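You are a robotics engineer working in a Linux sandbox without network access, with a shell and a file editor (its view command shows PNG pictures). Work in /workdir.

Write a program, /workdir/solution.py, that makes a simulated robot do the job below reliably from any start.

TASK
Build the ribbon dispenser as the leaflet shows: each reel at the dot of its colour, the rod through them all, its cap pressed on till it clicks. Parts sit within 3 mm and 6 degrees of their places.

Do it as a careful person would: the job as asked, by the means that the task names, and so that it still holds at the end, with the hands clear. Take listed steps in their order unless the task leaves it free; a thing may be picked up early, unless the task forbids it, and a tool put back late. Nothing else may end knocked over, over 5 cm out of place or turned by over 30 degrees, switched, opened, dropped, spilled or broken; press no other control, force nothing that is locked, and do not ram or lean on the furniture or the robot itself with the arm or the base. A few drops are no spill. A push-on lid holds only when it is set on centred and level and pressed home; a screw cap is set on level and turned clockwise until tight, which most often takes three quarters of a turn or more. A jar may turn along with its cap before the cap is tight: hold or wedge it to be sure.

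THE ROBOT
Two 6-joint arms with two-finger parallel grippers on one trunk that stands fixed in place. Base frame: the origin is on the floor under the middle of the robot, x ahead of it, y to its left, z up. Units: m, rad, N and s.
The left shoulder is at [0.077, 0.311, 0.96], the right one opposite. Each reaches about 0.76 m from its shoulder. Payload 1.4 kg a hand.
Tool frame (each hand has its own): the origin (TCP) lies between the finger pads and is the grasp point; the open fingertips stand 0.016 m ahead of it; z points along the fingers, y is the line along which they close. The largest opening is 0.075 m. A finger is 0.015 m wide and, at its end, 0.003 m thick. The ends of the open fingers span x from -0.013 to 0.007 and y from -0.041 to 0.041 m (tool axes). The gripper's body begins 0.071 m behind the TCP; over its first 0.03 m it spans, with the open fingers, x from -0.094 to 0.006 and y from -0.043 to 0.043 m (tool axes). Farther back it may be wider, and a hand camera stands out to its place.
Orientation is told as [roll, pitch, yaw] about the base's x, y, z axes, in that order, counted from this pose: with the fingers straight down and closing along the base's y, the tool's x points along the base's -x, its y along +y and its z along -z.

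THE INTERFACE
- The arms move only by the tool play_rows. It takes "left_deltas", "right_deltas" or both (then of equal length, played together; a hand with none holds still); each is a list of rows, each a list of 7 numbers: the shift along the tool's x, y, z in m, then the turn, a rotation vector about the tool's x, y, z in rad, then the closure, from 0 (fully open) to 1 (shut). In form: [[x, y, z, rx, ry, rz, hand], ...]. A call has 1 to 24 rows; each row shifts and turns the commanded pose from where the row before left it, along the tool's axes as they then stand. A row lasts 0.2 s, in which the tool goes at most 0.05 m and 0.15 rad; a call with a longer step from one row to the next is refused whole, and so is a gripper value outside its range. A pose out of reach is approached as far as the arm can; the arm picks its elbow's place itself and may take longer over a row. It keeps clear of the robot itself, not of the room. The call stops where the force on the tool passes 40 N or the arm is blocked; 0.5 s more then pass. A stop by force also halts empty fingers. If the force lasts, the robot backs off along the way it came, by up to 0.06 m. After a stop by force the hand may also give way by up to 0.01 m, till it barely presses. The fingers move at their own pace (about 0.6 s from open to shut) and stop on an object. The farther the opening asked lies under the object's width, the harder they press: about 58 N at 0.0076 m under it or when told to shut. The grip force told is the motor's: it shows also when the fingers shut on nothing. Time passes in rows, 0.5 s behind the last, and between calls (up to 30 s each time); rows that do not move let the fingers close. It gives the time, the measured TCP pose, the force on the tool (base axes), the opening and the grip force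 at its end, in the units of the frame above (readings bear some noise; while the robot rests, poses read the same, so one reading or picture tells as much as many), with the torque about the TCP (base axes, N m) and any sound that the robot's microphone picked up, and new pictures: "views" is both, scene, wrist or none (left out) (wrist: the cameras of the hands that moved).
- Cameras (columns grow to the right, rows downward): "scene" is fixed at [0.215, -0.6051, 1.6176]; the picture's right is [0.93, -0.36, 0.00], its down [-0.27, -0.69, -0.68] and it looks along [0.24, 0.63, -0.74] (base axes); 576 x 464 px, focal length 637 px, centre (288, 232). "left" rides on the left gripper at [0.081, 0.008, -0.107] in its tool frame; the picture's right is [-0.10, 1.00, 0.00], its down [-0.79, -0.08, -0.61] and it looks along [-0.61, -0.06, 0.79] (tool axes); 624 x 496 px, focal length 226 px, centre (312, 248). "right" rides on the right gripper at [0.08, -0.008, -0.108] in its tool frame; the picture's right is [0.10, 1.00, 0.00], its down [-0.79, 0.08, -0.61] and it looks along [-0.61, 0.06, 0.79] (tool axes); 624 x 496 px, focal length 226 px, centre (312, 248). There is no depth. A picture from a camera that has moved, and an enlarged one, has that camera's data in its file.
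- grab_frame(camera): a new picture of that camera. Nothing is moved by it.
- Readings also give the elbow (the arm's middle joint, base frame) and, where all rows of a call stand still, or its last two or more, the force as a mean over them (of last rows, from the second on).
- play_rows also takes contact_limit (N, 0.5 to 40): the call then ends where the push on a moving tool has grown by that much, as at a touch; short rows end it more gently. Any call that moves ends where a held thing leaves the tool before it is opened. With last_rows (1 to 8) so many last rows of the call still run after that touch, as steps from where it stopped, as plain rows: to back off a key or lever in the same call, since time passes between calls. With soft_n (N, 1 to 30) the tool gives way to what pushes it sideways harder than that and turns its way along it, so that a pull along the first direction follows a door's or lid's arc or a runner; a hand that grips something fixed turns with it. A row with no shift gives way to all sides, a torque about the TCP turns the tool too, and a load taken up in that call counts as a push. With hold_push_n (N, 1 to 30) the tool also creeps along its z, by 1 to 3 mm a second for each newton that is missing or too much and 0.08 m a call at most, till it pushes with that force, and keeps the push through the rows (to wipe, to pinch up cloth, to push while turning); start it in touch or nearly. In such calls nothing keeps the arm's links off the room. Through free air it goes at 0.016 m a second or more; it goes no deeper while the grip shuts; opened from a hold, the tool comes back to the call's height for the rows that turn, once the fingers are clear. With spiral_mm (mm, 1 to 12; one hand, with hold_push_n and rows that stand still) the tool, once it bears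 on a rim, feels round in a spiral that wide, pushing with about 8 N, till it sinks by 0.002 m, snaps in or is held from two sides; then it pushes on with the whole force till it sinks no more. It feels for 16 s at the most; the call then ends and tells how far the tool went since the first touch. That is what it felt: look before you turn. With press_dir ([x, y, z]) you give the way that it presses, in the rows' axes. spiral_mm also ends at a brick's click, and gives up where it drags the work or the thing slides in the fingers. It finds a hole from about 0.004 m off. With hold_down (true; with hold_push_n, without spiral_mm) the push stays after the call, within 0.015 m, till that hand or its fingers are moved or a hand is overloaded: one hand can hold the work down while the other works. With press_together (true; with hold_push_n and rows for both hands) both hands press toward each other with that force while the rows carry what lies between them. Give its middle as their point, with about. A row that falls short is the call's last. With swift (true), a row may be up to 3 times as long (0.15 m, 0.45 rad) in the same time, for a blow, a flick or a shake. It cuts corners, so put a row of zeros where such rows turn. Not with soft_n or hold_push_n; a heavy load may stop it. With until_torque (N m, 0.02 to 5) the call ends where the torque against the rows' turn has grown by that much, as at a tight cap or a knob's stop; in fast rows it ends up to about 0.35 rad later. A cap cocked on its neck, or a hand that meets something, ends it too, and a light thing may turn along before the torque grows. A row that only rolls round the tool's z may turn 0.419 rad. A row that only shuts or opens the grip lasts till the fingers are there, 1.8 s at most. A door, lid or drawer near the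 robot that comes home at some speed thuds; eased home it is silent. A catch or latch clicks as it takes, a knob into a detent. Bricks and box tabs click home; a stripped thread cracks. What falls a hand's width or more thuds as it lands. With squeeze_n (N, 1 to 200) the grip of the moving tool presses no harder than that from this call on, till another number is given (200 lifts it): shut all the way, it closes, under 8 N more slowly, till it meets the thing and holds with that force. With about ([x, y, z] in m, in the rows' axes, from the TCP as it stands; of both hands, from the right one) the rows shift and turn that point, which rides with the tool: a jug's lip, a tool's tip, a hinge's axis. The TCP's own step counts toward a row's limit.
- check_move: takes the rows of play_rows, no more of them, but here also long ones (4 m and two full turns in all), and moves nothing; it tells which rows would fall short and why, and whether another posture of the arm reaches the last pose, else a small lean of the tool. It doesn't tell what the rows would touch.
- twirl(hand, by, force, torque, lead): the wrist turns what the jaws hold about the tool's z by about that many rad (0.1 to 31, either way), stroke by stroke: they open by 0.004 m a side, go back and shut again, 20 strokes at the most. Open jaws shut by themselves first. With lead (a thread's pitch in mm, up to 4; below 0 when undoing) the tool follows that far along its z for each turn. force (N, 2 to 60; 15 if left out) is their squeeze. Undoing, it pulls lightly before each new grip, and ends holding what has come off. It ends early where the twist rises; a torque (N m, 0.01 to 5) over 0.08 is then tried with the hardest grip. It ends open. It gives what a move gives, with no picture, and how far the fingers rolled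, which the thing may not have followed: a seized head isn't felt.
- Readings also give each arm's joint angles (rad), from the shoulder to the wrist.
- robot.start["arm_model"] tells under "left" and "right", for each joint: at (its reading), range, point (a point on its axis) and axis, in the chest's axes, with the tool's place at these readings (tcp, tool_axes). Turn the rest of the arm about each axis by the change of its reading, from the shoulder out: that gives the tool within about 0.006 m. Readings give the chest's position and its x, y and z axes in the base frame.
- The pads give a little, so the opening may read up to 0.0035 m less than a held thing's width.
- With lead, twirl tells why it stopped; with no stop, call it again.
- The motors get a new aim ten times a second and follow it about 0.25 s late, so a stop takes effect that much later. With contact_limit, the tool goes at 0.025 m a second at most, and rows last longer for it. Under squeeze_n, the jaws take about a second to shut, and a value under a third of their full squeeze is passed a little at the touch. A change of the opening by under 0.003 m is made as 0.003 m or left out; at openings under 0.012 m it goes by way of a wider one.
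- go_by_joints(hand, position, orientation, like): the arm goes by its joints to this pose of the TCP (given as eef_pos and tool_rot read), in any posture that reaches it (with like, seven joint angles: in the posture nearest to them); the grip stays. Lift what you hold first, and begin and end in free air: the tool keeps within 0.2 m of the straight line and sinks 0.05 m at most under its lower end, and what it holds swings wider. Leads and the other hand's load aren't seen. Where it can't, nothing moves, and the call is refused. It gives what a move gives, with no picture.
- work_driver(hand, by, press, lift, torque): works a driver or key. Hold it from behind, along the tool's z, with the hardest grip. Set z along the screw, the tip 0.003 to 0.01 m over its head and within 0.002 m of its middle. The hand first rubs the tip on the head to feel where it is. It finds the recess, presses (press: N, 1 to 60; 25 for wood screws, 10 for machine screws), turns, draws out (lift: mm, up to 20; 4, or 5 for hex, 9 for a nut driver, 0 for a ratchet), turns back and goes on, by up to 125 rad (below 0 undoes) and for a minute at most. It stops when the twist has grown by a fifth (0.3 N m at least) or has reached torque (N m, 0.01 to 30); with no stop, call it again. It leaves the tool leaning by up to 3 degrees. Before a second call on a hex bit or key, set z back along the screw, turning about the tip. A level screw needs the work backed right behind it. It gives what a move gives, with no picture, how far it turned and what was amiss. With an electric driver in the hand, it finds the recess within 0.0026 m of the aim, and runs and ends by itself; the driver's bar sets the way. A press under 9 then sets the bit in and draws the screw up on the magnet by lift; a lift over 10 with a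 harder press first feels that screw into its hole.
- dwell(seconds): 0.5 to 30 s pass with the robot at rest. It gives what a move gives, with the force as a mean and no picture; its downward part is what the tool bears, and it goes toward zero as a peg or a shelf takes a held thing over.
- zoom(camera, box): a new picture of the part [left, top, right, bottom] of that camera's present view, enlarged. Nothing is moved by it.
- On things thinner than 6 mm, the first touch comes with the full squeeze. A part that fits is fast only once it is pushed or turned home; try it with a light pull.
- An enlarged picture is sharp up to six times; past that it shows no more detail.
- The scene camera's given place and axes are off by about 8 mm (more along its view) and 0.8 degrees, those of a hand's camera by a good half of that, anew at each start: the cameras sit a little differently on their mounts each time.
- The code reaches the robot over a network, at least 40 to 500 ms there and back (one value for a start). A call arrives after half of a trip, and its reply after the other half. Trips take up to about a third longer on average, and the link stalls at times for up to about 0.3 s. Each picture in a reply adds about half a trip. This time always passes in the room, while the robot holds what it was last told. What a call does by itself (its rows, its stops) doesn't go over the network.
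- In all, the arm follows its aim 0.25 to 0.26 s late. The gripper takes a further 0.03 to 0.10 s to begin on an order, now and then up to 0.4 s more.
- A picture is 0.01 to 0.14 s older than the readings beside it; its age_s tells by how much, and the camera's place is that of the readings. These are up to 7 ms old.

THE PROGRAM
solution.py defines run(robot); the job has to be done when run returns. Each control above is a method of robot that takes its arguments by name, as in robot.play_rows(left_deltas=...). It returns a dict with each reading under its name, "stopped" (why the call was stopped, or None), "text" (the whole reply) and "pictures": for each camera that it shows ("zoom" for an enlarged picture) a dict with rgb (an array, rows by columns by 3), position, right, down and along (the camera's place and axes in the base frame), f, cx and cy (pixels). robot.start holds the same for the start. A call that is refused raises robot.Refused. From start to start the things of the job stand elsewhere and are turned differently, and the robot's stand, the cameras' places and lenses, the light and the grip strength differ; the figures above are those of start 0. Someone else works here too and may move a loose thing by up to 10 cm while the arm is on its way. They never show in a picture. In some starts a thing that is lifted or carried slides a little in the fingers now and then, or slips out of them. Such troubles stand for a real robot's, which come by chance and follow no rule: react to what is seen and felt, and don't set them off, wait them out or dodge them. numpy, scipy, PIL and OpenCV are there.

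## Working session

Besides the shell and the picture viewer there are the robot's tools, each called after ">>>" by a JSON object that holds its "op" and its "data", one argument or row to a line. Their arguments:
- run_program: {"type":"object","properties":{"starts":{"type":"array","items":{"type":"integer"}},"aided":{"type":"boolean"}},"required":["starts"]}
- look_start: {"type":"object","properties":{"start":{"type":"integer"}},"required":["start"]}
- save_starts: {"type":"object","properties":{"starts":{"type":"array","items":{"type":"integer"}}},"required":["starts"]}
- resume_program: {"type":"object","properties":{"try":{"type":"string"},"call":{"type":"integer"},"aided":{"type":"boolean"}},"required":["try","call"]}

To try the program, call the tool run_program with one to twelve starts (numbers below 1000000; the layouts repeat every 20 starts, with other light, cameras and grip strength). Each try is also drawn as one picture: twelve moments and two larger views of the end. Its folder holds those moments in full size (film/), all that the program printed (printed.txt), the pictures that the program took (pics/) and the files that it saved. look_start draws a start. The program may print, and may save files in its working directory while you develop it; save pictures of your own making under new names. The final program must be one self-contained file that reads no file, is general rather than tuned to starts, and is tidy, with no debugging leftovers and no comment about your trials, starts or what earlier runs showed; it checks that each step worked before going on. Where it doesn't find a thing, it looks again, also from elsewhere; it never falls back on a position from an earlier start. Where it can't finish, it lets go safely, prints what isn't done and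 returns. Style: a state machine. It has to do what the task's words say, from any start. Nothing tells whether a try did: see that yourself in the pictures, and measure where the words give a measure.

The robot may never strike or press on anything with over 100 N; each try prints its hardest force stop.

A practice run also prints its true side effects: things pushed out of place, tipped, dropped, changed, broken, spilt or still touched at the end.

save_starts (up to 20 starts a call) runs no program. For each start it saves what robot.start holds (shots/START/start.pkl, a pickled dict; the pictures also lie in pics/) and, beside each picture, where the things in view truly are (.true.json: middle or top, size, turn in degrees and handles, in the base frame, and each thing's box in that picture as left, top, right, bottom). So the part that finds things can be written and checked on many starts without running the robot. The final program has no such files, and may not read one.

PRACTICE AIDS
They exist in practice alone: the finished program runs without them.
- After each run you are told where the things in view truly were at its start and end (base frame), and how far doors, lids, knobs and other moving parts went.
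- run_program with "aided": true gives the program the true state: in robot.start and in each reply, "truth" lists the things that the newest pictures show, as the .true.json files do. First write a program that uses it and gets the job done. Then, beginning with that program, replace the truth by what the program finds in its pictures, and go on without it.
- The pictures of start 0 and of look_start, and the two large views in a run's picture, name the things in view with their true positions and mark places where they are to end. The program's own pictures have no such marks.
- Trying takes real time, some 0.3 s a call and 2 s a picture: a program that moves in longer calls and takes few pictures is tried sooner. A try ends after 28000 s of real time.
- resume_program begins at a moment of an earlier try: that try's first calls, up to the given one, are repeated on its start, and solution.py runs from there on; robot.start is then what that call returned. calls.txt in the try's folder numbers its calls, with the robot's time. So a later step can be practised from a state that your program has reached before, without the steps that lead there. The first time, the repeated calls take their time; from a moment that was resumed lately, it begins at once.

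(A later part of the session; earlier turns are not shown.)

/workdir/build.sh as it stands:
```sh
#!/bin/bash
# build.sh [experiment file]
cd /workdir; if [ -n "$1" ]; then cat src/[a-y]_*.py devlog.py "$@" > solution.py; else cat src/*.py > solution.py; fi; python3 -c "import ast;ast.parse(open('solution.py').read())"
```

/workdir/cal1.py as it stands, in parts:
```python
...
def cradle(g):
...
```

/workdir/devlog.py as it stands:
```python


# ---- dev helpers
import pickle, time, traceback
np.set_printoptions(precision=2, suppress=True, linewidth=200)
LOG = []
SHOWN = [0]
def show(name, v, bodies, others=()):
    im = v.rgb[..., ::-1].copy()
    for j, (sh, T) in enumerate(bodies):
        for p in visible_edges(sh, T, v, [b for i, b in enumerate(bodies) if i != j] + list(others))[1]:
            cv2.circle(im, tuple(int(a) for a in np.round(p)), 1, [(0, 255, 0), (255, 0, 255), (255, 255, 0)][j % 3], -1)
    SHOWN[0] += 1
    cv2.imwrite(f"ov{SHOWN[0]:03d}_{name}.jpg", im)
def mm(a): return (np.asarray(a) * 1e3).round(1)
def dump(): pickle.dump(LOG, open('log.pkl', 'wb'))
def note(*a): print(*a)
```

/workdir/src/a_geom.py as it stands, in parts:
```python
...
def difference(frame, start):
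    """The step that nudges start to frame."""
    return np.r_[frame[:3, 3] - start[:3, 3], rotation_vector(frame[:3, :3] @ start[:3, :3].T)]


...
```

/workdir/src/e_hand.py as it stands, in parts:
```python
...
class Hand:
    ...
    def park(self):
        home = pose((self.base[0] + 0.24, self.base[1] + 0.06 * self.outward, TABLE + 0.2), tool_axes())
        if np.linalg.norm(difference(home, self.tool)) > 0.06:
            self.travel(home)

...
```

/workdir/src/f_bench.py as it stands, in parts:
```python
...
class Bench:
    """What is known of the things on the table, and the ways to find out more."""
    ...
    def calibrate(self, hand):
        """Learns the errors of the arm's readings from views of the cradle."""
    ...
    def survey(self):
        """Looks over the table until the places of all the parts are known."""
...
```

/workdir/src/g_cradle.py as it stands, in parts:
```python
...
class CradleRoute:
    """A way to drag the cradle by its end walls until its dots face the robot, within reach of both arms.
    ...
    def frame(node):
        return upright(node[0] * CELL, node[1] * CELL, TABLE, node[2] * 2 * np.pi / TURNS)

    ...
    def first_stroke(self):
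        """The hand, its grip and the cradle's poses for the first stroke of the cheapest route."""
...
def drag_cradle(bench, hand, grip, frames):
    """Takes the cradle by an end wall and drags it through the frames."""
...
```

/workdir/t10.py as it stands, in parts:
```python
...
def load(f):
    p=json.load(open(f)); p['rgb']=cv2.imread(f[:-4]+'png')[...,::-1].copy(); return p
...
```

```bash
cd /workdir && sed -i '$ d' devlog.py && cat >> devlog.py <<'E'
CALLS = [0]
def note(*a):
    with open('notes.txt', 'a') as f: print(f'[{CALLS[0]}]', *a, file=f)
class Counting:
    def __init__(s, robot): s.robot, s.start, s.Refused = robot, robot.start, robot.Refused
    def __getattr__(s, name):
        def call(**kw):
            CALLS[0] += 1
            r = getattr(s.robot, name)(**kw)
            if r.get('stopped') or 'short' in r['text'] or r.get('sound') or r.get('sounds'): note('REPLY', name, r['text'][:400].replace('\n', ' | '))
            return r
        return call
def save_state(B, name):
    pickle.dump(dict(call=CALLS[0], things=[(t.frame, t.seat) for t in (B.cradle, *B.parts)],
        hands=[{k: v for k, v in h.__dict__.items() if k not in ('robot', 'chain', 'reply')} for h in B.hands],
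        start={k: ({c: {**p, 'rgb': p['rgb']} for c, p in v.items()} if k == 'pictures' else v) for k, v in B.left.robot.start.items()}), open(f'state_{name}.pkl', 'wb'))
    note('STATE', name)
def load_state(robot, path):
    d = pickle.load(open(path, 'rb')); now = robot.start; robot.start = d['start']; B = Bench(robot); CALLS[0] = d['call']
    for t, (f, s) in zip((B.cradle, *B.parts), d['things']): t.frame, t.seat = f, s
    for h, v in zip(B.hands, d['hands']): h.__dict__.update(v)
    return B
E
cat > e6.py <<'E'
def run(robot):
    robot=Counting(robot); B=Bench(robot); L,R=B.hands
    for h in B.hands: h.park()
    B.calibrate(R); R.park(); B.calibrate(L); B.survey()
    for k in range(6):
        r=CradleRoute(B); d=difference(B.cradle.frame,r.frame(r.goal)); note('cradle off',mm(d))
        if np.linalg.norm(d[:2])<0.015 and abs(d[5])<0.08: break
        drag_cradle(B,*r.first_stroke())
    for h in B.hands: h.park()
    save_state(B,'turned'); print(k,mm(d),CALLS)
E
./build.sh e6.py
```

```text
(no output)
```

>>> {"op": "run_program", "data": {
  "starts": [0,18,3]
}}

```text
start 0: the program crashed; ended at 134 s after 63 calls; force stops 0; side effects: none; picture: runs/009_start0/film.png
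truly, at the start (base frame, m): dispenser cradle middle [0.587, 0.017, 0.755], turned 78.0 degrees; end board middle [0.64, 0.24, 0.773], turned -90.0 degrees; end board middle [0.64, -0.14, 0.773], turned -90.0 degrees; divider middle [0.455, -0.14, 0.767], turned -90.0 degrees; divider middle [0.455, -0.195, 0.767], turned -90.0 degrees; divider middle [0.455, -0.25, 0.767], turned -90.0 degrees; divider middle [0.55, -0.17, 0.767], turned -90.0 degrees; divider middle [0.55, -0.225, 0.767], turned -90.0 degrees; red satin reel middle [0.55, 0.302, 0.765], turned -180.0 degrees; orange satin reel middle [0.455, 0.24, 0.765], turned -180.0 degrees; yellow satin reel middle [0.55, 0.364, 0.765], turned -180.0 degrees; green satin reel middle [0.455, 0.364, 0.765], turned -180.0 degrees; blue satin reel middle [0.55, 0.24, 0.765], turned -180.0 degrees; purple satin reel middle [0.455, 0.302, 0.765], turned -180.0 degrees; reel rod middle [0.455, 0.055, 0.756], turned -90.0 degrees; rod cap middle [0.64, -0.23, 0.749], turned 90.0 degrees
truly, at the end (base frame, m): dispenser cradle middle [0.587, 0.017, 0.755], turned 78.0 degrees; end board middle [0.64, 0.24, 0.773], turned -90.0 degrees; end board middle [0.64, -0.14, 0.773], turned -90.0 degrees; divider middle [0.455, -0.14, 0.767], turned -90.0 degrees; divider middle [0.455, -0.195, 0.767], turned -90.0 degrees; divider middle [0.455, -0.25, 0.767], turned -90.0 degrees; divider middle [0.55, -0.17, 0.767], turned -90.0 degrees; divider middle [0.55, -0.225, 0.767], turned -90.0 degrees; red satin reel middle [0.55, 0.302, 0.765], turned -180.0 degrees; orange satin reel middle [0.455, 0.24, 0.765], turned -180.0 degrees; yellow satin reel middle [0.55, 0.364, 0.765], turned -180.0 degrees; green satin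 reel middle [0.455, 0.364, 0.765], turned -180.0 degrees; blue satin reel middle [0.55, 0.24, 0.765], turned -180.0 degrees; purple satin reel middle [0.455, 0.302, 0.765], turned -180.0 degrees; reel rod middle [0.455, 0.055, 0.756], turned -90.0 degrees; rod cap middle [0.64, -0.23, 0.749], turned 90.0 degrees
Traceback (most recent call last):
  File "solution.py", line 1139, in run
    B.calibrate(R); R.park(); B.calibrate(L); B.survey()
                                              ~~~~~~~~^^
  File "solution.py", line 992, in survey
    raise Setback("not to be seen: " + ", ".join(missing))
<run_path>.Setback: not to be seen: divider

start 18: the program crashed; ended at 120 s after 64 calls; force stops 0; side effects: none; picture: runs/009_start18/film.png
truly, at the start (base frame, m): dispenser cradle middle [0.41, 0.098, 0.755], turned 171.0 degrees; end board middle [0.44, 0.19, 0.773], turned -90.0 degrees; end board middle [0.44, -0.19, 0.773], turned -90.0 degrees; divider middle [0.255, -0.19, 0.767], turned -90.0 degrees; divider middle [0.255, -0.245, 0.767], turned -90.0 degrees; divider middle [0.255, -0.3, 0.767], turned -90.0 degrees; divider middle [0.35, -0.22, 0.767], turned -90.0 degrees; divider middle [0.35, -0.275, 0.767], turned -90.0 degrees; red satin reel middle [0.35, 0.252, 0.765], turned -180.0 degrees; orange satin reel middle [0.255, 0.19, 0.765], turned -180.0 degrees; yellow satin reel middle [0.35, 0.314, 0.765], turned -180.0 degrees; green satin reel middle [0.255, 0.314, 0.765], turned -180.0 degrees; blue satin reel middle [0.35, 0.19, 0.765], turned -180.0 degrees; purple satin reel middle [0.255, 0.252, 0.765], turned -180.0 degrees; reel rod middle [0.255, 0.005, 0.756], turned -90.0 degrees; rod cap middle [0.44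, -0.28, 0.749], turned 90.0 degrees
truly, at the end (base frame, m): dispenser cradle middle [0.41, 0.098, 0.755], turned 171.0 degrees; end board middle [0.44, 0.19, 0.773], turned -90.0 degrees; end board middle [0.44, -0.19, 0.773], turned -90.0 degrees; divider middle [0.255, -0.19, 0.767], turned -90.0 degrees; divider middle [0.255, -0.245, 0.767], turned -90.0 degrees; divider middle [0.255, -0.3, 0.767], turned -90.0 degrees; divider middle [0.35, -0.22, 0.767], turned -90.0 degrees; divider middle [0.35, -0.275, 0.767], turned -90.0 degrees; red satin reel middle [0.35, 0.252, 0.765], turned -180.0 degrees; orange satin reel middle [0.255, 0.19, 0.765], turned -180.0 degrees; yellow satin reel middle [0.35, 0.314, 0.765], turned -180.0 degrees; green satin reel middle [0.255, 0.314, 0.765], turned -180.0 degrees; blue satin reel middle [0.35, 0.19, 0.765], turned -180.0 degrees; purple satin reel middle [0.255, 0.252, 0.765], turned -180.0 degrees; reel rod middle [0.255, 0.005, 0.756], turned -90.0 degrees; rod cap middle [0.44, -0.28, 0.749], turned 90.0 degrees
Traceback (most recent call last):
  File "solution.py", line 1139, in run
    B.calibrate(R); R.park(); B.calibrate(L); B.survey()
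                                              ~~~~~~~~^^
  File "solution.py", line 992, in survey
    raise Setback("not to be seen: " + ", ".join(missing))
<run_path>.Setback: not to be seen: rod, cap

start 3: the program crashed; ended at 133 s after 64 calls; force stops 0; side effects: none; picture: runs/009_start3/film.png
truly, at the start (base frame, m): dispenser cradle middle [0.531, 0.042, 0.755], turned 55.0 degrees; end board middle [0.54, 0.24, 0.773], turned -90.0 degrees; end board middle [0.54, -0.14, 0.773], turned -90.0 degrees; divider middle [0.355, -0.14, 0.767], turned -90.0 degrees; divider middle [0.355, -0.195, 0.767], turned -90.0 degrees; divider middle [0.355, -0.25, 0.767], turned -90.0 degrees; divider middle [0.45, -0.17, 0.767], turned -90.0 degrees; divider middle [0.45, -0.225, 0.767], turned -90.0 degrees; red satin reel middle [0.45, 0.302, 0.765], turned 180.0 degrees; orange satin reel middle [0.355, 0.24, 0.765], turned 180.0 degrees; yellow satin reel middle [0.45, 0.364, 0.765], turned 180.0 degrees; green satin reel middle [0.355, 0.364, 0.765], turned 180.0 degrees; blue satin reel middle [0.45, 0.24, 0.765], turned 180.0 degrees; purple satin reel middle [0.355, 0.302, 0.765], turned 180.0 degrees; reel rod middle [0.355, 0.055, 0.756], turned -90.0 degrees; rod cap middle [0.54, -0.23, 0.749], turned 90.0 degrees
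truly, at the end (base frame, m): dispenser cradle middle [0.531, 0.042, 0.755], turned 55.0 degrees; end board middle [0.54, 0.24, 0.773], turned -90.0 degrees; end board middle [0.54, -0.14, 0.773], turned -90.0 degrees; divider middle [0.355, -0.14, 0.767], turned -90.0 degrees; divider middle [0.355, -0.195, 0.767], turned -90.0 degrees; divider middle [0.355, -0.25, 0.767], turned -90.0 degrees; divider middle [0.45, -0.17, 0.767], turned -90.0 degrees; divider middle [0.45, -0.225, 0.767], turned -90.0 degrees; red satin reel middle [0.45, 0.302, 0.765], turned 180.0 degrees; orange satin reel middle [0.355, 0.24, 0.765], turned 180.0 degrees; yellow satin reel middle [0.45, 0.364, 0.765], turned 180.0 degrees; green satin reel middle [0.355, 0.364, 0.765], turned 180.0 degrees; blue satin reel middle [0.45, 0.24, 0.765], turned 180.0 degrees; purple satin reel middle [0.355, 0.302, 0.765], turned 180.0 degrees; reel rod middle [0.355, 0.055, 0.756], turned -90.0 degrees; rod cap middle [0.54, -0.23, 0.749], turned 90.0 degrees
Traceback (most recent call last):
  File "solution.py", line 1139, in run
    B.calibrate(R); R.park(); B.calibrate(L); B.survey()
                                              ~~~~~~~~^^
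  File "solution.py", line 992, in survey
    raise Setback("not to be seen: " + ", ".join(missing))
<run_path>.Setback: not to be seen: green reel, divider
```

```bash
cd /workdir; ls; wc -l src/*.py
```

```text
build.sh
cal1.py
cal10.py
cal11.py
cal2.py
cal3.py
cal4.py
cal5.py
cal6.py
cal7.py
cal8.py
cal9.py
dev.py
devlog.py
e1.py
e2.py
e3.py
e4.py
e5.py
e6.py
kin.py
lib0.py
mont.py
pics
plot.py
runs
shots
solution.py
src
start0
t0.py
t1.py
t10.py
t11.py
t12.py
t2.py
t3.py
t4.py
t5.py
t6.py
t7.py
t8.py
t9.py
t9b.py
v
   81 src/a_geom.py
  101 src/b_shape.py
  126 src/c_parts.py
  281 src/d_vision.py
  280 src/e_hand.py
  123 src/f_bench.py
  105 src/g_cradle.py
 1097 total
```

```bash
cd /workdir; cat src/a_geom.py src/b_shape.py src/c_parts.py
```

```text
"""Builds the ribbon dispenser: cradle, end boards, dividers, reels, rod and cap."""

import collections
import functools
import heapq
import itertools

import cv2
import numpy as np
from scipy.spatial import ConvexHull
from scipy.spatial.transform import Rotation

X, Y, Z = np.eye(3)

# Kinds of edge: plain; seen only on the outline; too fine and repetitive for a wide search.
SHARP, ROUND, FINE = range(3)


# ---------------------------------------------------------------- poses

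def rotation(vector):
    return cv2.Rodrigues(np.asarray(vector, float))[0]


def rotation_vector(matrix):
    return Rotation.from_matrix(matrix).as_rotvec()


def orthonormal(matrix):
    left, _, right = np.linalg.svd(matrix)
    return left @ right


def pose(position=(0, 0, 0), axes=np.eye(3)):
    result = np.eye(4)
    result[:3, :3], result[:3, 3] = axes, position
    return result


def inverse(frame):
    return pose(-frame[:3, :3].T @ frame[:3, 3], frame[:3, :3].T)


def place(frame, points):
    return np.asarray(points) @ frame[:3, :3].T + frame[:3, 3]


def shifted(frame, shift):
    return pose(frame[:3, 3] + shift, frame[:3, :3])


def nudged(frame, step):
    """The frame shifted by step[:3] and turned about its origin by step[3:], in outer axes."""
    return pose(frame[:3, 3] + step[:3], rotation(step[3:]) @ frame[:3, :3])


def difference(frame, start):
    """The step that nudges start to frame."""
    return np.r_[frame[:3, 3] - start[:3, 3], rotation_vector(frame[:3, :3] @ start[:3, :3].T)]


def between(start, end, share):
    return nudged(start, share * difference(end, start))


def upright(x, y, z, yaw=0.0):
    return pose((x, y, z), rotation(Z * yaw))


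def heading(frame):
    """How far the frame's y axis is turned about the vertical."""
    return np.arctan2(-frame[0, 1], frame[1, 1])


def wrapped(angle):
    return (angle + np.pi) % (2 * np.pi) - np.pi


def unit(vectors):
    return vectors / (np.linalg.norm(vectors, axis=-1, keepdims=True) + 1e-12)


# ---------------------------------------------------------------- shapes

class Shape:
    """Convex solids, which hide what lies behind them, and points along the edges.

    The points inside show the shape's colour; marks are (colour, points) of other colours."""

    def __init__(self, colour, inside=()):
        self.colour, self.inside, self.marks = colour, np.array(inside), []
        self.solids, self.corners = [], []
        self.points, self.tangents = np.zeros((0, 3)), np.zeros((0, 3))
        self.sides = np.zeros((0, 2, 3))
        self.kinds = np.zeros(0, int)

    def bounds(self):
        corners = np.vstack(self.corners)
        return corners.min(0), corners.max(0)

    def edge(self, start, end, sides, spacing=0.003, kind=SHARP):
        """An edge between two faces, given by their normals."""
        start, end = np.asarray(start, float), np.asarray(end, float)
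        count = max(1, round(np.linalg.norm(end - start) / spacing))
        share = (np.arange(count)[:, None] + 0.5) / count
        self.points = np.r_[self.points, start + share * (end - start)]
        self.tangents = np.r_[self.tangents, [unit(end - start)] * count]
        self.sides = np.r_[self.sides, [sides] * count]
        self.kinds = np.r_[self.kinds, [kind] * count]

    def circle(self, centre, normal, radius, count=16):
        """The rim of a dot or a hole on a face."""
        first = unit(np.cross(normal, X if abs(normal[0]) < 0.9 else Y))
        second = np.cross(normal, first)
        for angle in np.arange(count) * 2 * np.pi / count:
            spoke = first * np.cos(angle) + second * np.sin(angle)
            point, along = centre + radius * spoke, np.cross(normal, spoke) * 1e-4
            self.edge(point - along, point + along, (normal, normal))

    def hull(self, corners):
        corners = np.asarray(corners, float)
        self.solids.append(np.unique(ConvexHull(corners).equations.round(7), axis=0))
        self.corners.append(corners)

    def box(self, *spans):
        self.hull(list(itertools.product(*spans)))

    def prism(self, outline, low, high, spacing=0.003, kind=SHARP, solid=True, taper=1.0):
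        """A convex outline in (x, z), given anticlockwise, drawn out along y.

        The end at low is scaled by taper."""
        ring = np.array([(x, 0, z) for x, z in outline])
        lower, upper = ring * taper + low * Y, ring + high * Y
        normals = unit(np.cross(upper - lower, np.roll(ring, -1, 0) - ring))
        if solid:
            self.hull(np.r_[lower, upper])
        for k in range(len(ring)):
            self.edge(lower[k - 1], lower[k], (normals[k - 1], -Y), spacing, kind)
            self.edge(upper[k - 1], upper[k], (normals[k - 1], Y), spacing, kind)
            smooth = normals[k - 1] @ normals[k] > 0.8
            self.edge(lower[k], upper[k], (normals[k - 1], normals[k]), spacing,
                      ROUND if smooth else kind)


def lattice(*spans):
    """Points spread evenly over a box, each side given as (low, high, count)."""
    return list(itertools.product(*(np.linspace(*span) for span in spans)))


def round_outline(radius, count=24):
    angles = np.arange(count) * 2 * np.pi / count
    return radius * np.c_[np.cos(angles), np.sin(angles)]


def hidden(points, eye, bodies):
    """Which points lie behind one of the bodies, each a (shape, pose), as seen from the eye."""
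    result = np.zeros(len(points), bool)
    ends = points + unit(eye - points) * 0.0012
    for shape, frame in bodies:
        back = inverse(frame)
        start = place(back, eye)
        rays = place(back, ends) - start
        for planes in shape.solids:
            height = planes[:, :3] @ start + planes[:, 3] + 0.00005
            rate = rays @ planes[:, :3].T
            reach = -height / np.where(np.abs(rate) < 1e-12, 1e-12, rate)
            enter = np.where(rate <= -1e-12, reach, 0).max(1)
            leave = np.where(rate > -1e-12, reach, 1).min(1)
            result |= np.maximum(enter, 0) < np.minimum(leave, 1)
    return result



def gap(points, bodies):
    """The least distance from the points to the boxes round the bodies."""
    result = 1.0
    for shape, frame in bodies:
        low, high = shape.bounds
        local = place(inverse(frame), points)
        result = min(result, np.linalg.norm(local - np.clip(local, low, high), axis=1).min())
    return result

# ---------------------------------------------------------------- the parts of the kit
# Every part has its y axis along the rod and its origin on the rod's line, except the cradle,
# whose origin is under its middle. In the cradle, y points to the red end and -x to the dots.

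TABLE = 0.74
REEL_COLOURS = ("red", "orange", "yellow", "green", "blue", "purple")
CRADLE_HALF_LENGTH, CRADLE_HALF_WIDTH = 0.1215, 0.042
WALL_TOP, FLOOR_TOP = 0.028, 0.012
PITCH = 0.0344
BOARD_SLOT = 0.1047
HOLE_HEIGHT = 0.0287
BOARD_HEIGHT, BOARD_THICKNESS = 0.066, 0.009
DIVIDER_HEIGHT, DIVIDER_THICKNESS = 0.054, 0.006
REEL_RADIUS, REEL_WIDTH = 0.0245, 0.024
ROD_HALF_LENGTH, ROD_RADIUS, ROD_REST_HEIGHT = 0.127, 0.004, 0.016
HEAD_LENGTH, HEAD_RADIUS = 0.018, 0.010
CAP_LENGTH, CAP_RADIUS = 0.020, 0.009


def bay(index):
    return (2.5 - index) * PITCH


def cradle_shape():
    shape = Shape("brown", lattice((-0.027, 0.034, 4), (-0.113, 0.113, 12), (0.008, 0.027, 2)))
    length, width, top = CRADLE_HALF_LENGTH, CRADLE_HALF_WIDTH - 0.0001, WALL_TOP - 0.0004
    inner_length, inner_width = length - 0.0117, 0.0295
    shape.prism([(-width, 0.0003), (width, 0.0003), (width, top), (-width, top)],
                -length, length, 0.004, solid=False)
    shape.box((-width, width), (-length, length), (0, FLOOR_TOP))
    for side in (-1, 1):
        shape.box((side * inner_width, side * width), (-length, length), (0, top))
        shape.box((-width, width), (side * inner_length, side * length), (0, top))
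        shape.edge((side * inner_width, -inner_length, top), (side * inner_width, inner_length, top),
                   (Z, -side * X), 0.006, FINE)
        shape.edge((-inner_width, side * inner_length, top), (inner_width, side * inner_length, top),
                   (Z, -side * Y), 0.004, FINE)
    block = [(0.0066, FLOOR_TOP), (0.031, FLOOR_TOP - 0.001), (0.031, top + 0.0003), (0.0224, top + 0.0003)]
    for y, colour in zip(map(bay, range(6)), REEL_COLOURS):
        shape.marks.append((colour, [(-0.036, y, WALL_TOP)]))
        shape.circle(np.array([-0.036, y, WALL_TOP + 0.0004]), Z, 0.005)
        shape.circle(np.array([-0.0425, y, 0.015]), -X, 0.008)
        for outline in (block, [(-x, z) for x, z in block[::-1]]):
            shape.prism(outline, y - 0.0138, y + 0.0138, 0.006, FINE)
    return shape


def plate_shape(colour, height, thickness, hole, corner=0.012):
    half, bottom, top = 0.029, -HOLE_HEIGHT, height - HOLE_HEIGHT
    shape = Shape(colour, lattice((-0.023, 0.023, 4), (0, 0, 1), (bottom + 0.014, top - 0.005, 5)))
    right = [(half - 0.0012, bottom), (half, bottom + 0.0012)]
    right += [(half - corner + corner * np.cos(a), top - corner + corner * np.sin(a))
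              for a in np.linspace(0, np.pi / 2, 5)]
    shape.prism(right + [(-x, z) for x, z in right[::-1]], -thickness / 2, thickness / 2)
    for side in (-1, 1):
        shape.circle(side * Y * thickness / 2, side * Y, hole, 10)
    return shape


def reel_shape(colour):
    shape = Shape(colour, [(x, y, z) for x, z in round_outline(0.018, 10) for y in (-0.008, 0, 0.008)])
    half = REEL_WIDTH / 2
    for side in (-1, 1):
        shape.prism(round_outline(REEL_RADIUS, 32), *sorted((side * half, side * (half - 0.0012))))
        shape.circle(side * Y * half, side * Y, 0.0089)
    shape.prism(round_outline(REEL_RADIUS - 0.002, 32), -half + 0.0012, half - 0.0012, kind=ROUND)
    return shape


def rod_shape():
    """The head is at +y."""
    shape = Shape("brass", lattice((0, 0, 1), (-0.12, 0.105, 30), (0, 0, 1)))
    shape.marks.append(("black", lattice((-0.004, 0.004, 2), (0.114, 0.122, 2), (0, 0, 1))))
    neck, cone = ROD_HALF_LENGTH - HEAD_LENGTH, -ROD_HALF_LENGTH + 0.0053
    shape.prism(round_outline(ROD_RADIUS, 16), cone, neck, 0.004, ROUND)
    shape.prism(round_outline(ROD_RADIUS, 16), -ROD_HALF_LENGTH, cone, 0.0015, ROUND, taper=0.38)
    shape.prism(round_outline(HEAD_RADIUS, 20), neck, ROD_HALF_LENGTH, 0.002, ROUND)
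    return shape


def cap_shape():
    """The opening is at +y."""
    shape = Shape("black", lattice((-0.005, 0.005, 3), (-0.007, 0.007, 3), (-0.004, 0.004, 2)))
    shape.prism(round_outline(CAP_RADIUS, 20), -CAP_LENGTH / 2 + 0.002, CAP_LENGTH / 2, 0.002, ROUND)
    shape.prism(round_outline(CAP_RADIUS, 20), -CAP_LENGTH / 2, -CAP_LENGTH / 2 + 0.002, 0.002, ROUND,
                taper=0.78)
    return shape


@functools.cache
def gripper_points(opening):
    """Points on the fingers, the gripper's body and the camera, in the tool frame."""
    depths = np.linspace(0.016, -0.066, 18)
    far, thick = (np.interp(-depths, (-0.016, -0.004, 0.011, 0.04, 0.066), values) for values in (
        (-0.005, -0.016, -0.026, -0.047, -0.085), (0.003, 0.005, 0.007, 0.019, 0.030)))
    fingers = [(x, side * (opening / 2 + y), z) for z, back, width in zip(depths, far, thick)
               for x in np.linspace(back, 0.006, 4) for y in (0, width) for side in (-1, 1)]
    return np.array(fingers + lattice((-0.094, 0.008, 6), (-0.05, 0.05, 6), (-0.071, -0.11, 2))
                    + lattice((-0.08, -0.008, 3), (-0.036, 0.036, 3), (-0.14, -0.22, 3))
                    + lattice((0.06, 0.115, 4), (-0.032, 0.032, 4), (-0.088, -0.145, 3)))


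def gripper_shape(opening, margin=0.002):
    """The fingers and the gripper's body in the tool frame, as a blind for the cameras."""
    shape = Shape("black")
    for side in (-1, 1):
        sections = [(0.016 + margin, -0.008, 0.003), (-0.008, -0.022, 0.007),
                    (-0.035, -0.048, 0.019), (-0.066, -0.094, 0.030)]
        for pair in zip(sections, sections[1:]):
            shape.hull([(x, side * (opening / 2 + y), z) for z, far, thick in pair
                        for x in (far - margin, 0.007 + margin) for y in (-margin / 2, thick + margin)])
    shape.box((-0.094, 0.010), (-0.055, 0.055), (-0.062, -0.14))
    return shape


def finger_outline(opening):
    """The edges of the fingers as their own camera sees them."""
    shape = Shape("black")
    for side in (-1, 1):
        line = [(-0.0382, 0, -0.03), (-0.0158, 0, 0.004), (-0.0048, 0, 0.016), (0.0057, 0, 0.016),
                (0.0057, 0.0027, 0.016), (0.006, 0.0072, -0.0111), (0.006, 0.0193, -0.04)]
        line = [(x, side * (opening / 2 + y), z) for x, y, z in line]
        for start, end in zip(line, line[1:]):
            shape.edge(start, end, (X, X), 0.0015)
    return shape
```

```bash
cd /workdir; cat src/d_vision.py
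```

```text
# ---------------------------------------------------------------- pictures

# Hue in degrees, saturation and brightness, each as (low, high), with the table taken as white.
COLOURS = {
    "brown": ((12, 29), (0.30, 1.0), (0.0, 0.68)),
    "tan": ((28, 42), (0.30, 0.85), (0.33, 1.3)),
    "brass": ((32, 52), (0.35, 1.0), (0.15, 1.3)),
    "red": ((-15, 11), (0.35, 1.0), (0.2, 1.5)),
    "orange": ((18, 33), (0.42, 1.0), (0.5, 1.5)),
    "yellow": ((42, 64), (0.35, 1.0), (0.3, 1.5)),
    "green": ((75, 135), (0.25, 1.0), (0.15, 1.5)),
    "blue": ((200, 240), (0.25, 1.0), (0.15, 1.5)),
    "purple": ((255, 310), (0.20, 1.0), (0.15, 1.5)),
    "black": ((-60, 360), (0.0, 0.45), (0.0, 0.33)),
}
HAND_FOCAL = 226.0
DIRECTIONS = 12
SURE = 0.6  # the score from which a sighting is believed


def white_point(rgb):
    pixels = rgb.reshape(-1, 3)[::7].astype(np.float32) + 1
    light = pixels.mean(1)
    return np.median(pixels[light >= np.percentile(light, 60)], 0)


def picture_frame(picture):
    return pose(picture["position"], orthonormal(np.c_[picture["right"], picture["down"], picture["along"]]))


class View:
    """A picture with the best known pose of its camera. Blinds ride with the camera."""

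    def __init__(self, picture, frame, white=None, blinds=()):
        self.rgb = picture["rgb"]
        self.frame, self.blinds = frame, blinds
        self.focal = picture["f"]
        self.centre = np.array([picture["cx"], picture["cy"]]) - 0.5
        self.size = np.array(self.rgb.shape[1::-1])
        self.scale = max(1.0, self.focal / HAND_FOCAL) ** 0.6
        self.white = white_point(self.rgb) if white is None else white
        self.image = cv2.GaussianBlur(self.rgb.astype(np.float32), (0, 0), 0.7) / self.white
        self.colour_maps = {}

    def project(self, points):
        local = place(inverse(self.frame), points)
        return self.centre + self.focal * local[..., :2] / np.maximum(local[..., 2:], 1e-3)

    def rays(self, pixels):
        local = np.c_[(pixels - self.centre) / self.focal, np.ones(len(pixels))]
        return local @ self.frame[:3, :3].T

    def inside(self, pixels, margin=4):
        return ((pixels > margin) & (pixels < self.size - 1 - margin)).all(-1)

    def sees(self, points, bodies=()):
        blinds = [(shape, self.frame @ frame) for shape, frame in self.blinds]
        result = self.inside(self.project(points))
        result[result] = ~hidden(points[result], self.frame[:3, 3], [*bodies, *blinds])
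        return result

    def read(self, layer, pixels, *index):
        """The values of a map at the nearest pixels."""
        spots = np.clip(np.rint(pixels), 0, self.size - 1).astype(int)
        return layer[(*index, spots[..., 1], spots[..., 0])]

    def colour(self, name):
        """How well each pixel has this colour, from 0 to 1."""
        if name not in self.colour_maps:
            hsv = cv2.cvtColor(cv2.GaussianBlur(self.image, (0, 0), 0.6) + 0.01, cv2.COLOR_RGB2HSV)
            hsv[..., 0] = (hsv[..., 0] + 30) % 360 - 30
            result = 1.0
            for k, ((low, high), soft) in enumerate(zip(COLOURS[name], (5.0, 0.12, 0.12))):
                outside = np.maximum(low - hsv[..., k], hsv[..., k] - high)
                result = result * np.clip(1 - outside / soft, 0, 1)
            self.colour_maps[name] = result
        return self.colour_maps[name]

    def edges(self):
        """For each direction, how clear an edge crosses it near each pixel, from 0 to 1."""
        image = np.sqrt(cv2.GaussianBlur(self.image, (0, 0), 0.6 * self.scale))
        across, down = (cv2.Sobel(image, -1, *order) * self.scale / 8 for order in ((1, 0), (0, 1)))
        layers = []
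        for angle in np.arange(DIRECTIONS) * np.pi / DIRECTIONS:
            normal = np.linalg.norm(across * np.cos(angle) + down * np.sin(angle), axis=2)
            along = np.linalg.norm(down * np.cos(angle) - across * np.sin(angle), axis=2)
            strength = np.maximum(normal - along, 0).astype(np.float32)
            layers.append(cv2.GaussianBlur(strength / (strength + 0.03), (0, 0), 0.7 * self.scale))
        return np.array(layers)

    def edge_strength(self, pixels, normals):
        turn = np.arctan2(normals[..., 1], normals[..., 0]) / np.pi * DIRECTIONS
        return self.read(self.edges, pixels, np.rint(turn).astype(int) % DIRECTIONS)

    def nearest_edges(self, pixels, normals, radius):
        """How far along each normal the picture has an edge, and how strong it is."""
        steps = np.arange(-radius - 1.5, radius + 1.51, 0.5)
        profile = 0
        for aside in (-self.scale, 0, self.scale):
            spots = (pixels + aside * normals[:, ::-1] * (1, -1))[:, None] + normals[:, None] * steps[:, None]
            profile = profile + cv2.remap(self.image, spots.astype(np.float32), None, cv2.INTER_CUBIC,
                                          borderMode=cv2.BORDER_REPLICATE) / 3
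        slope = np.linalg.norm(profile[:, 2:] - profile[:, :-2], axis=2)
        before, middle, after, steps = slope[:, :-2], slope[:, 1:-1], slope[:, 2:], steps[2:-2]
        merit = np.minimum(middle, 0.2) * np.exp(-(steps / radius) ** 2)
        merit *= (middle >= before) & (middle > after)
        best = np.arange(len(pixels)), merit.argmax(1)
        bend = np.minimum(before[best] - 2 * middle[best] + after[best], -1e-6)
        offsets = steps[best[1]] + np.clip(0.25 * (before[best] - after[best]) / bend, -0.5, 0.5)
        return offsets, middle[best] * (merit[best] > 0)


# ---------------------------------------------------------------- fitting shapes to pictures

def facing(shape, frame, points, view):
    """Which edge points face the camera, and which of these lie on the outline."""
    towards = unit(view.frame[:3, 3] - points) @ frame[:3, :3]
    front = (shape.sides * towards[..., None, :]).sum(-1)
    outline = (front[..., 0] > 0) != (front[..., 1] > 0)
    return np.where(shape.kinds == ROUND, outline, front.max(-1) > 0.02), outline


def edge_normals(shape, frame, points, view):
    """The pixels of the edge points, and the edges' outward normals in the picture."""
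    pixels = view.project(points)
    along = unit(view.project(points + shape.tangents @ frame[:3, :3].T * 1e-4) - pixels)
    normals = along[..., ::-1] * (1, -1)
    outward = view.project(points + shape.sides.sum(1) @ frame[:3, :3].T * 1e-4) - pixels
    return pixels, normals * np.where((normals * outward).sum(-1, keepdims=True) < 0, -1, 1)


def visible_edges(shape, frame, view, others, fine=True):
    """Points, pixels, normals and outline flags of the edges that the view should show."""
    points = place(frame, shape.points)
    shown, outline = facing(shape, frame, points, view)
    shown &= fine | (shape.kinds != FINE)
    shown[shown] = view.sees(points[shown], [(shape, frame), *others])
    pixels, normals = edge_normals(shape, frame, points, view)
    return points[shown], pixels[shown], normals[shown], (outline & (shape.kinds != FINE))[shown]


def pixel_rates(view, frame, points, normals):
    """How the pixels move along their normals when the frame is nudged."""
    local = place(inverse(view.frame), points)
    slope = np.c_[normals, -(normals * local[:, :2]).sum(1) / local[:, 2]] * view.focal / local[:, 2:]
    slope = slope @ view.frame[:3, :3].T
    return np.c_[slope, np.cross(points - frame[:3, 3], slope)]


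def stiffness(frame, spread):
    """The weight of a guess with this spread of shifts and turns along its own axes."""
    axes = np.kron(np.eye(2), frame[:3, :3])
    return axes @ np.diag(np.asarray(spread, float) ** -2) @ axes.T


Sighting = collections.namedtuple("Sighting", "frame score count weight")


def refine(shape, frame, guess, spread, views, others, radii):
    """Pulls the shape's edges onto those of the pictures, within ever smaller radii."""
    prior = stiffness(guess, spread)
    for radius in radii:
        rows = []
        for view in views:
            points, pixels, normals, _ = visible_edges(shape, frame, view, others, radius < 2.6)
            if len(points):
                offsets, strengths = view.nearest_edges(pixels, normals, radius * view.scale)
                weights = np.clip(strengths / 0.1, 0, 1) * (strengths > 0.02) * min(0.5, 60 / len(points))
                rates = pixel_rates(view, frame, points, normals)
                rows.append(np.c_[rates / view.scale, offsets / view.scale, weights])
        if not rows:
            return Sighting(frame, 0.0, 0, prior)
        rows = np.vstack(rows)
        rates, offsets, weights = rows[:, :6], rows[:, 6], rows[:, 7]
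        step, drift = np.zeros(6), difference(frame, guess)
        for _ in range(5):
            trust = weights / (1 + ((offsets - rates @ step) / (0.3 * radius)) ** 2) / (0.3 * radius) ** 2
            weight = rates.T @ (rates * trust[:, None]) + prior
            step = np.linalg.solve(weight, rates.T @ (trust * offsets) - prior @ drift)
        frame = nudged(frame, step)
    hits = (np.abs(offsets - rates @ step) < 0.8) & (weights > 0)
    return Sighting(frame, hits.mean() * colour_share(shape, frame, views, others), len(hits), weight)


def colour_share(shape, frame, views, others):
    """How well the shape shows its colours, where three quarters count as all."""
    result = 1.0
    for spots in ([(shape.colour, shape.inside)] if len(shape.inside) else [], shape.marks):
        values = []
        for view, (colour, points) in itertools.product(views, spots):
            points = place(frame, points)
            values += list(view.read(view.colour(colour), view.project(points[view.sees(points, others)])))
        result *= min(1.0, np.mean(values) / 0.75) if values else 1.0
    return result


def likely_shifts(shape, frame, view, others, reach, count=3):
    """The poses, within reach (m) across the view, at which the outline matches best."""
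    points, pixels, normals, outline = visible_edges(shape, frame, view, others, False)
    if len(points) < 8:
        return []
    every = slice(None, None, max(1, len(points) // 150))
    points, pixels, normals, outline = points[every], pixels[every], normals[every], outline[every]
    span = reach * view.focal / np.median(place(inverse(view.frame), points)[:, 2])
    stride = max(view.scale, span / 30)
    steps = np.arange(-np.ceil(span / stride), np.ceil(span / stride) + 1) * stride
    shifts = np.stack(np.meshgrid(steps, steps), -1)
    spots = pixels + shifts[:, :, None]
    merit = view.edge_strength(spots, normals).mean(-1)
    if outline.any():
        colour, step = view.colour(shape.colour), normals[outline] * 2 * view.scale
        merit += 0.4 * view.read(colour, spots[:, :, outline] - step).mean(-1)
        merit -= 0.15 * view.read(colour, spots[:, :, outline] + 1.5 * step).mean(-1)
    merit = merit.astype(np.float32)
    peaks = np.argwhere(merit >= cv2.dilate(merit, np.ones((5, 5), np.uint8)))
    peaks = sorted(map(tuple, peaks), key=lambda peak: -merit[peak])[:count]
    return [(points, shifts[peak]) for peak in peaks if merit[peak] > 0.75 * merit.max()]


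def locate(shape, guess, spread, views, others=(), reach=0.0):
    """Finds the shape near the guess. The first view is searched as far as reach (m)."""
    starts = [guess]
    for points, shift in likely_shifts(shape, guess, views[0], others, reach) if reach else []:
        rates = np.vstack([pixel_rates(views[0], guess, points, np.tile(axis, (len(points), 1)))
                           for axis in np.eye(2)]) / np.sqrt(len(points))
        wanted = np.repeat(shift, len(points)) / np.sqrt(len(points))
        starts.append(nudged(guess, np.linalg.solve(rates.T @ rates + stiffness(guess, spread) * 4,
                                                    rates.T @ wanted)))
    tries = [refine(shape, start, guess, spread, views[:1], others, (5, 4, 3, 2.5, 2)) for start in starts]
    best = max(tries, key=lambda sighting: sighting.score * min(1.0, sighting.count / 30))
    return refine(shape, best.frame, guess, spread, views, others, (3, 2, 1.5, 1.5, 1.2))



def table_matches(shape, rests, view, others):
    """Poses on the table at which the shape matches the view, best first.

    Each of the rests is a way for the shape to lie at x = y = 0."""
    colour = view.colour(shape.colour)
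    step = max(0.003, np.ptp(shape.inside, axis=0).min() / 4)
    grid = np.mgrid[0.15:0.85:step, -0.55:0.55:step, 0:1].reshape(3, -1).T
    middle = place(rests[0], shape.inside.mean(0))
    grid = grid[view.read(colour, view.project(grid + middle)) > 0.5]
    grid = grid[view.sees(grid + middle, others)]
    tiles = grid[:, 0] // 0.05 * 100 + grid[:, 1] // 0.05
    matches = []
    for tile, rest in itertools.product(np.unique(tiles), rests):
        shifts = grid[tiles == tile]
        pixels = view.project(shifts[:, None] + place(rest, shape.inside))
        cover = (view.read(colour, pixels) * view.inside(pixels)).mean(1)
        shifts, cover = shifts[cover > 0.5], cover[cover > 0.5]
        if len(shifts):
            frame = shifted(rest, shifts[0])
            points = place(frame, shape.points)
            chosen = np.flatnonzero(facing(shape, frame, points, view)[1] & (shape.kinds != FINE))
            chosen = chosen[::max(1, len(chosen) // 50)]
            normals = edge_normals(shape, frame, points, view)[1][chosen]
            pixels = view.project(points[chosen] + (shifts - shifts[0])[:, None])
            merit = cover + view.edge_strength(pixels, normals).mean(1)
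            merit -= view.read(colour, pixels + 3 * view.scale * normals).mean(1)
            matches.append((merit.max(), shifted(rest, shifts[merit.argmax()])))
    return [frame for _, frame in sorted(matches, key=lambda match: -match[0])]


def search(shape, rests, spread, view, others, wanted=1):
    """Sightings of up to the wanted number of things of this shape on the table."""
    found, tried = [], []
    for guess in table_matches(shape, rests, view, others):
        if len(found) == wanted or len(tried) > 8 + 3 * wanted:
            break
        taken = [(shape, sighting.frame) for sighting in found]
        if view.sees(place(guess, shape.inside), taken).mean() < 0.5 or any(
                np.abs(difference(guess, old) / (0.01, 0.01, 0.01, 0.3, 0.3, 0.3)).max() < 1 for old in tried):
            continue
        tried.append(guess)
        sighting = locate(shape, guess, spread, [view], [*others, *taken], reach=0.006)
        if sighting.score > SURE and sighting.count > 15:
            found.append(sighting)
    return found
```

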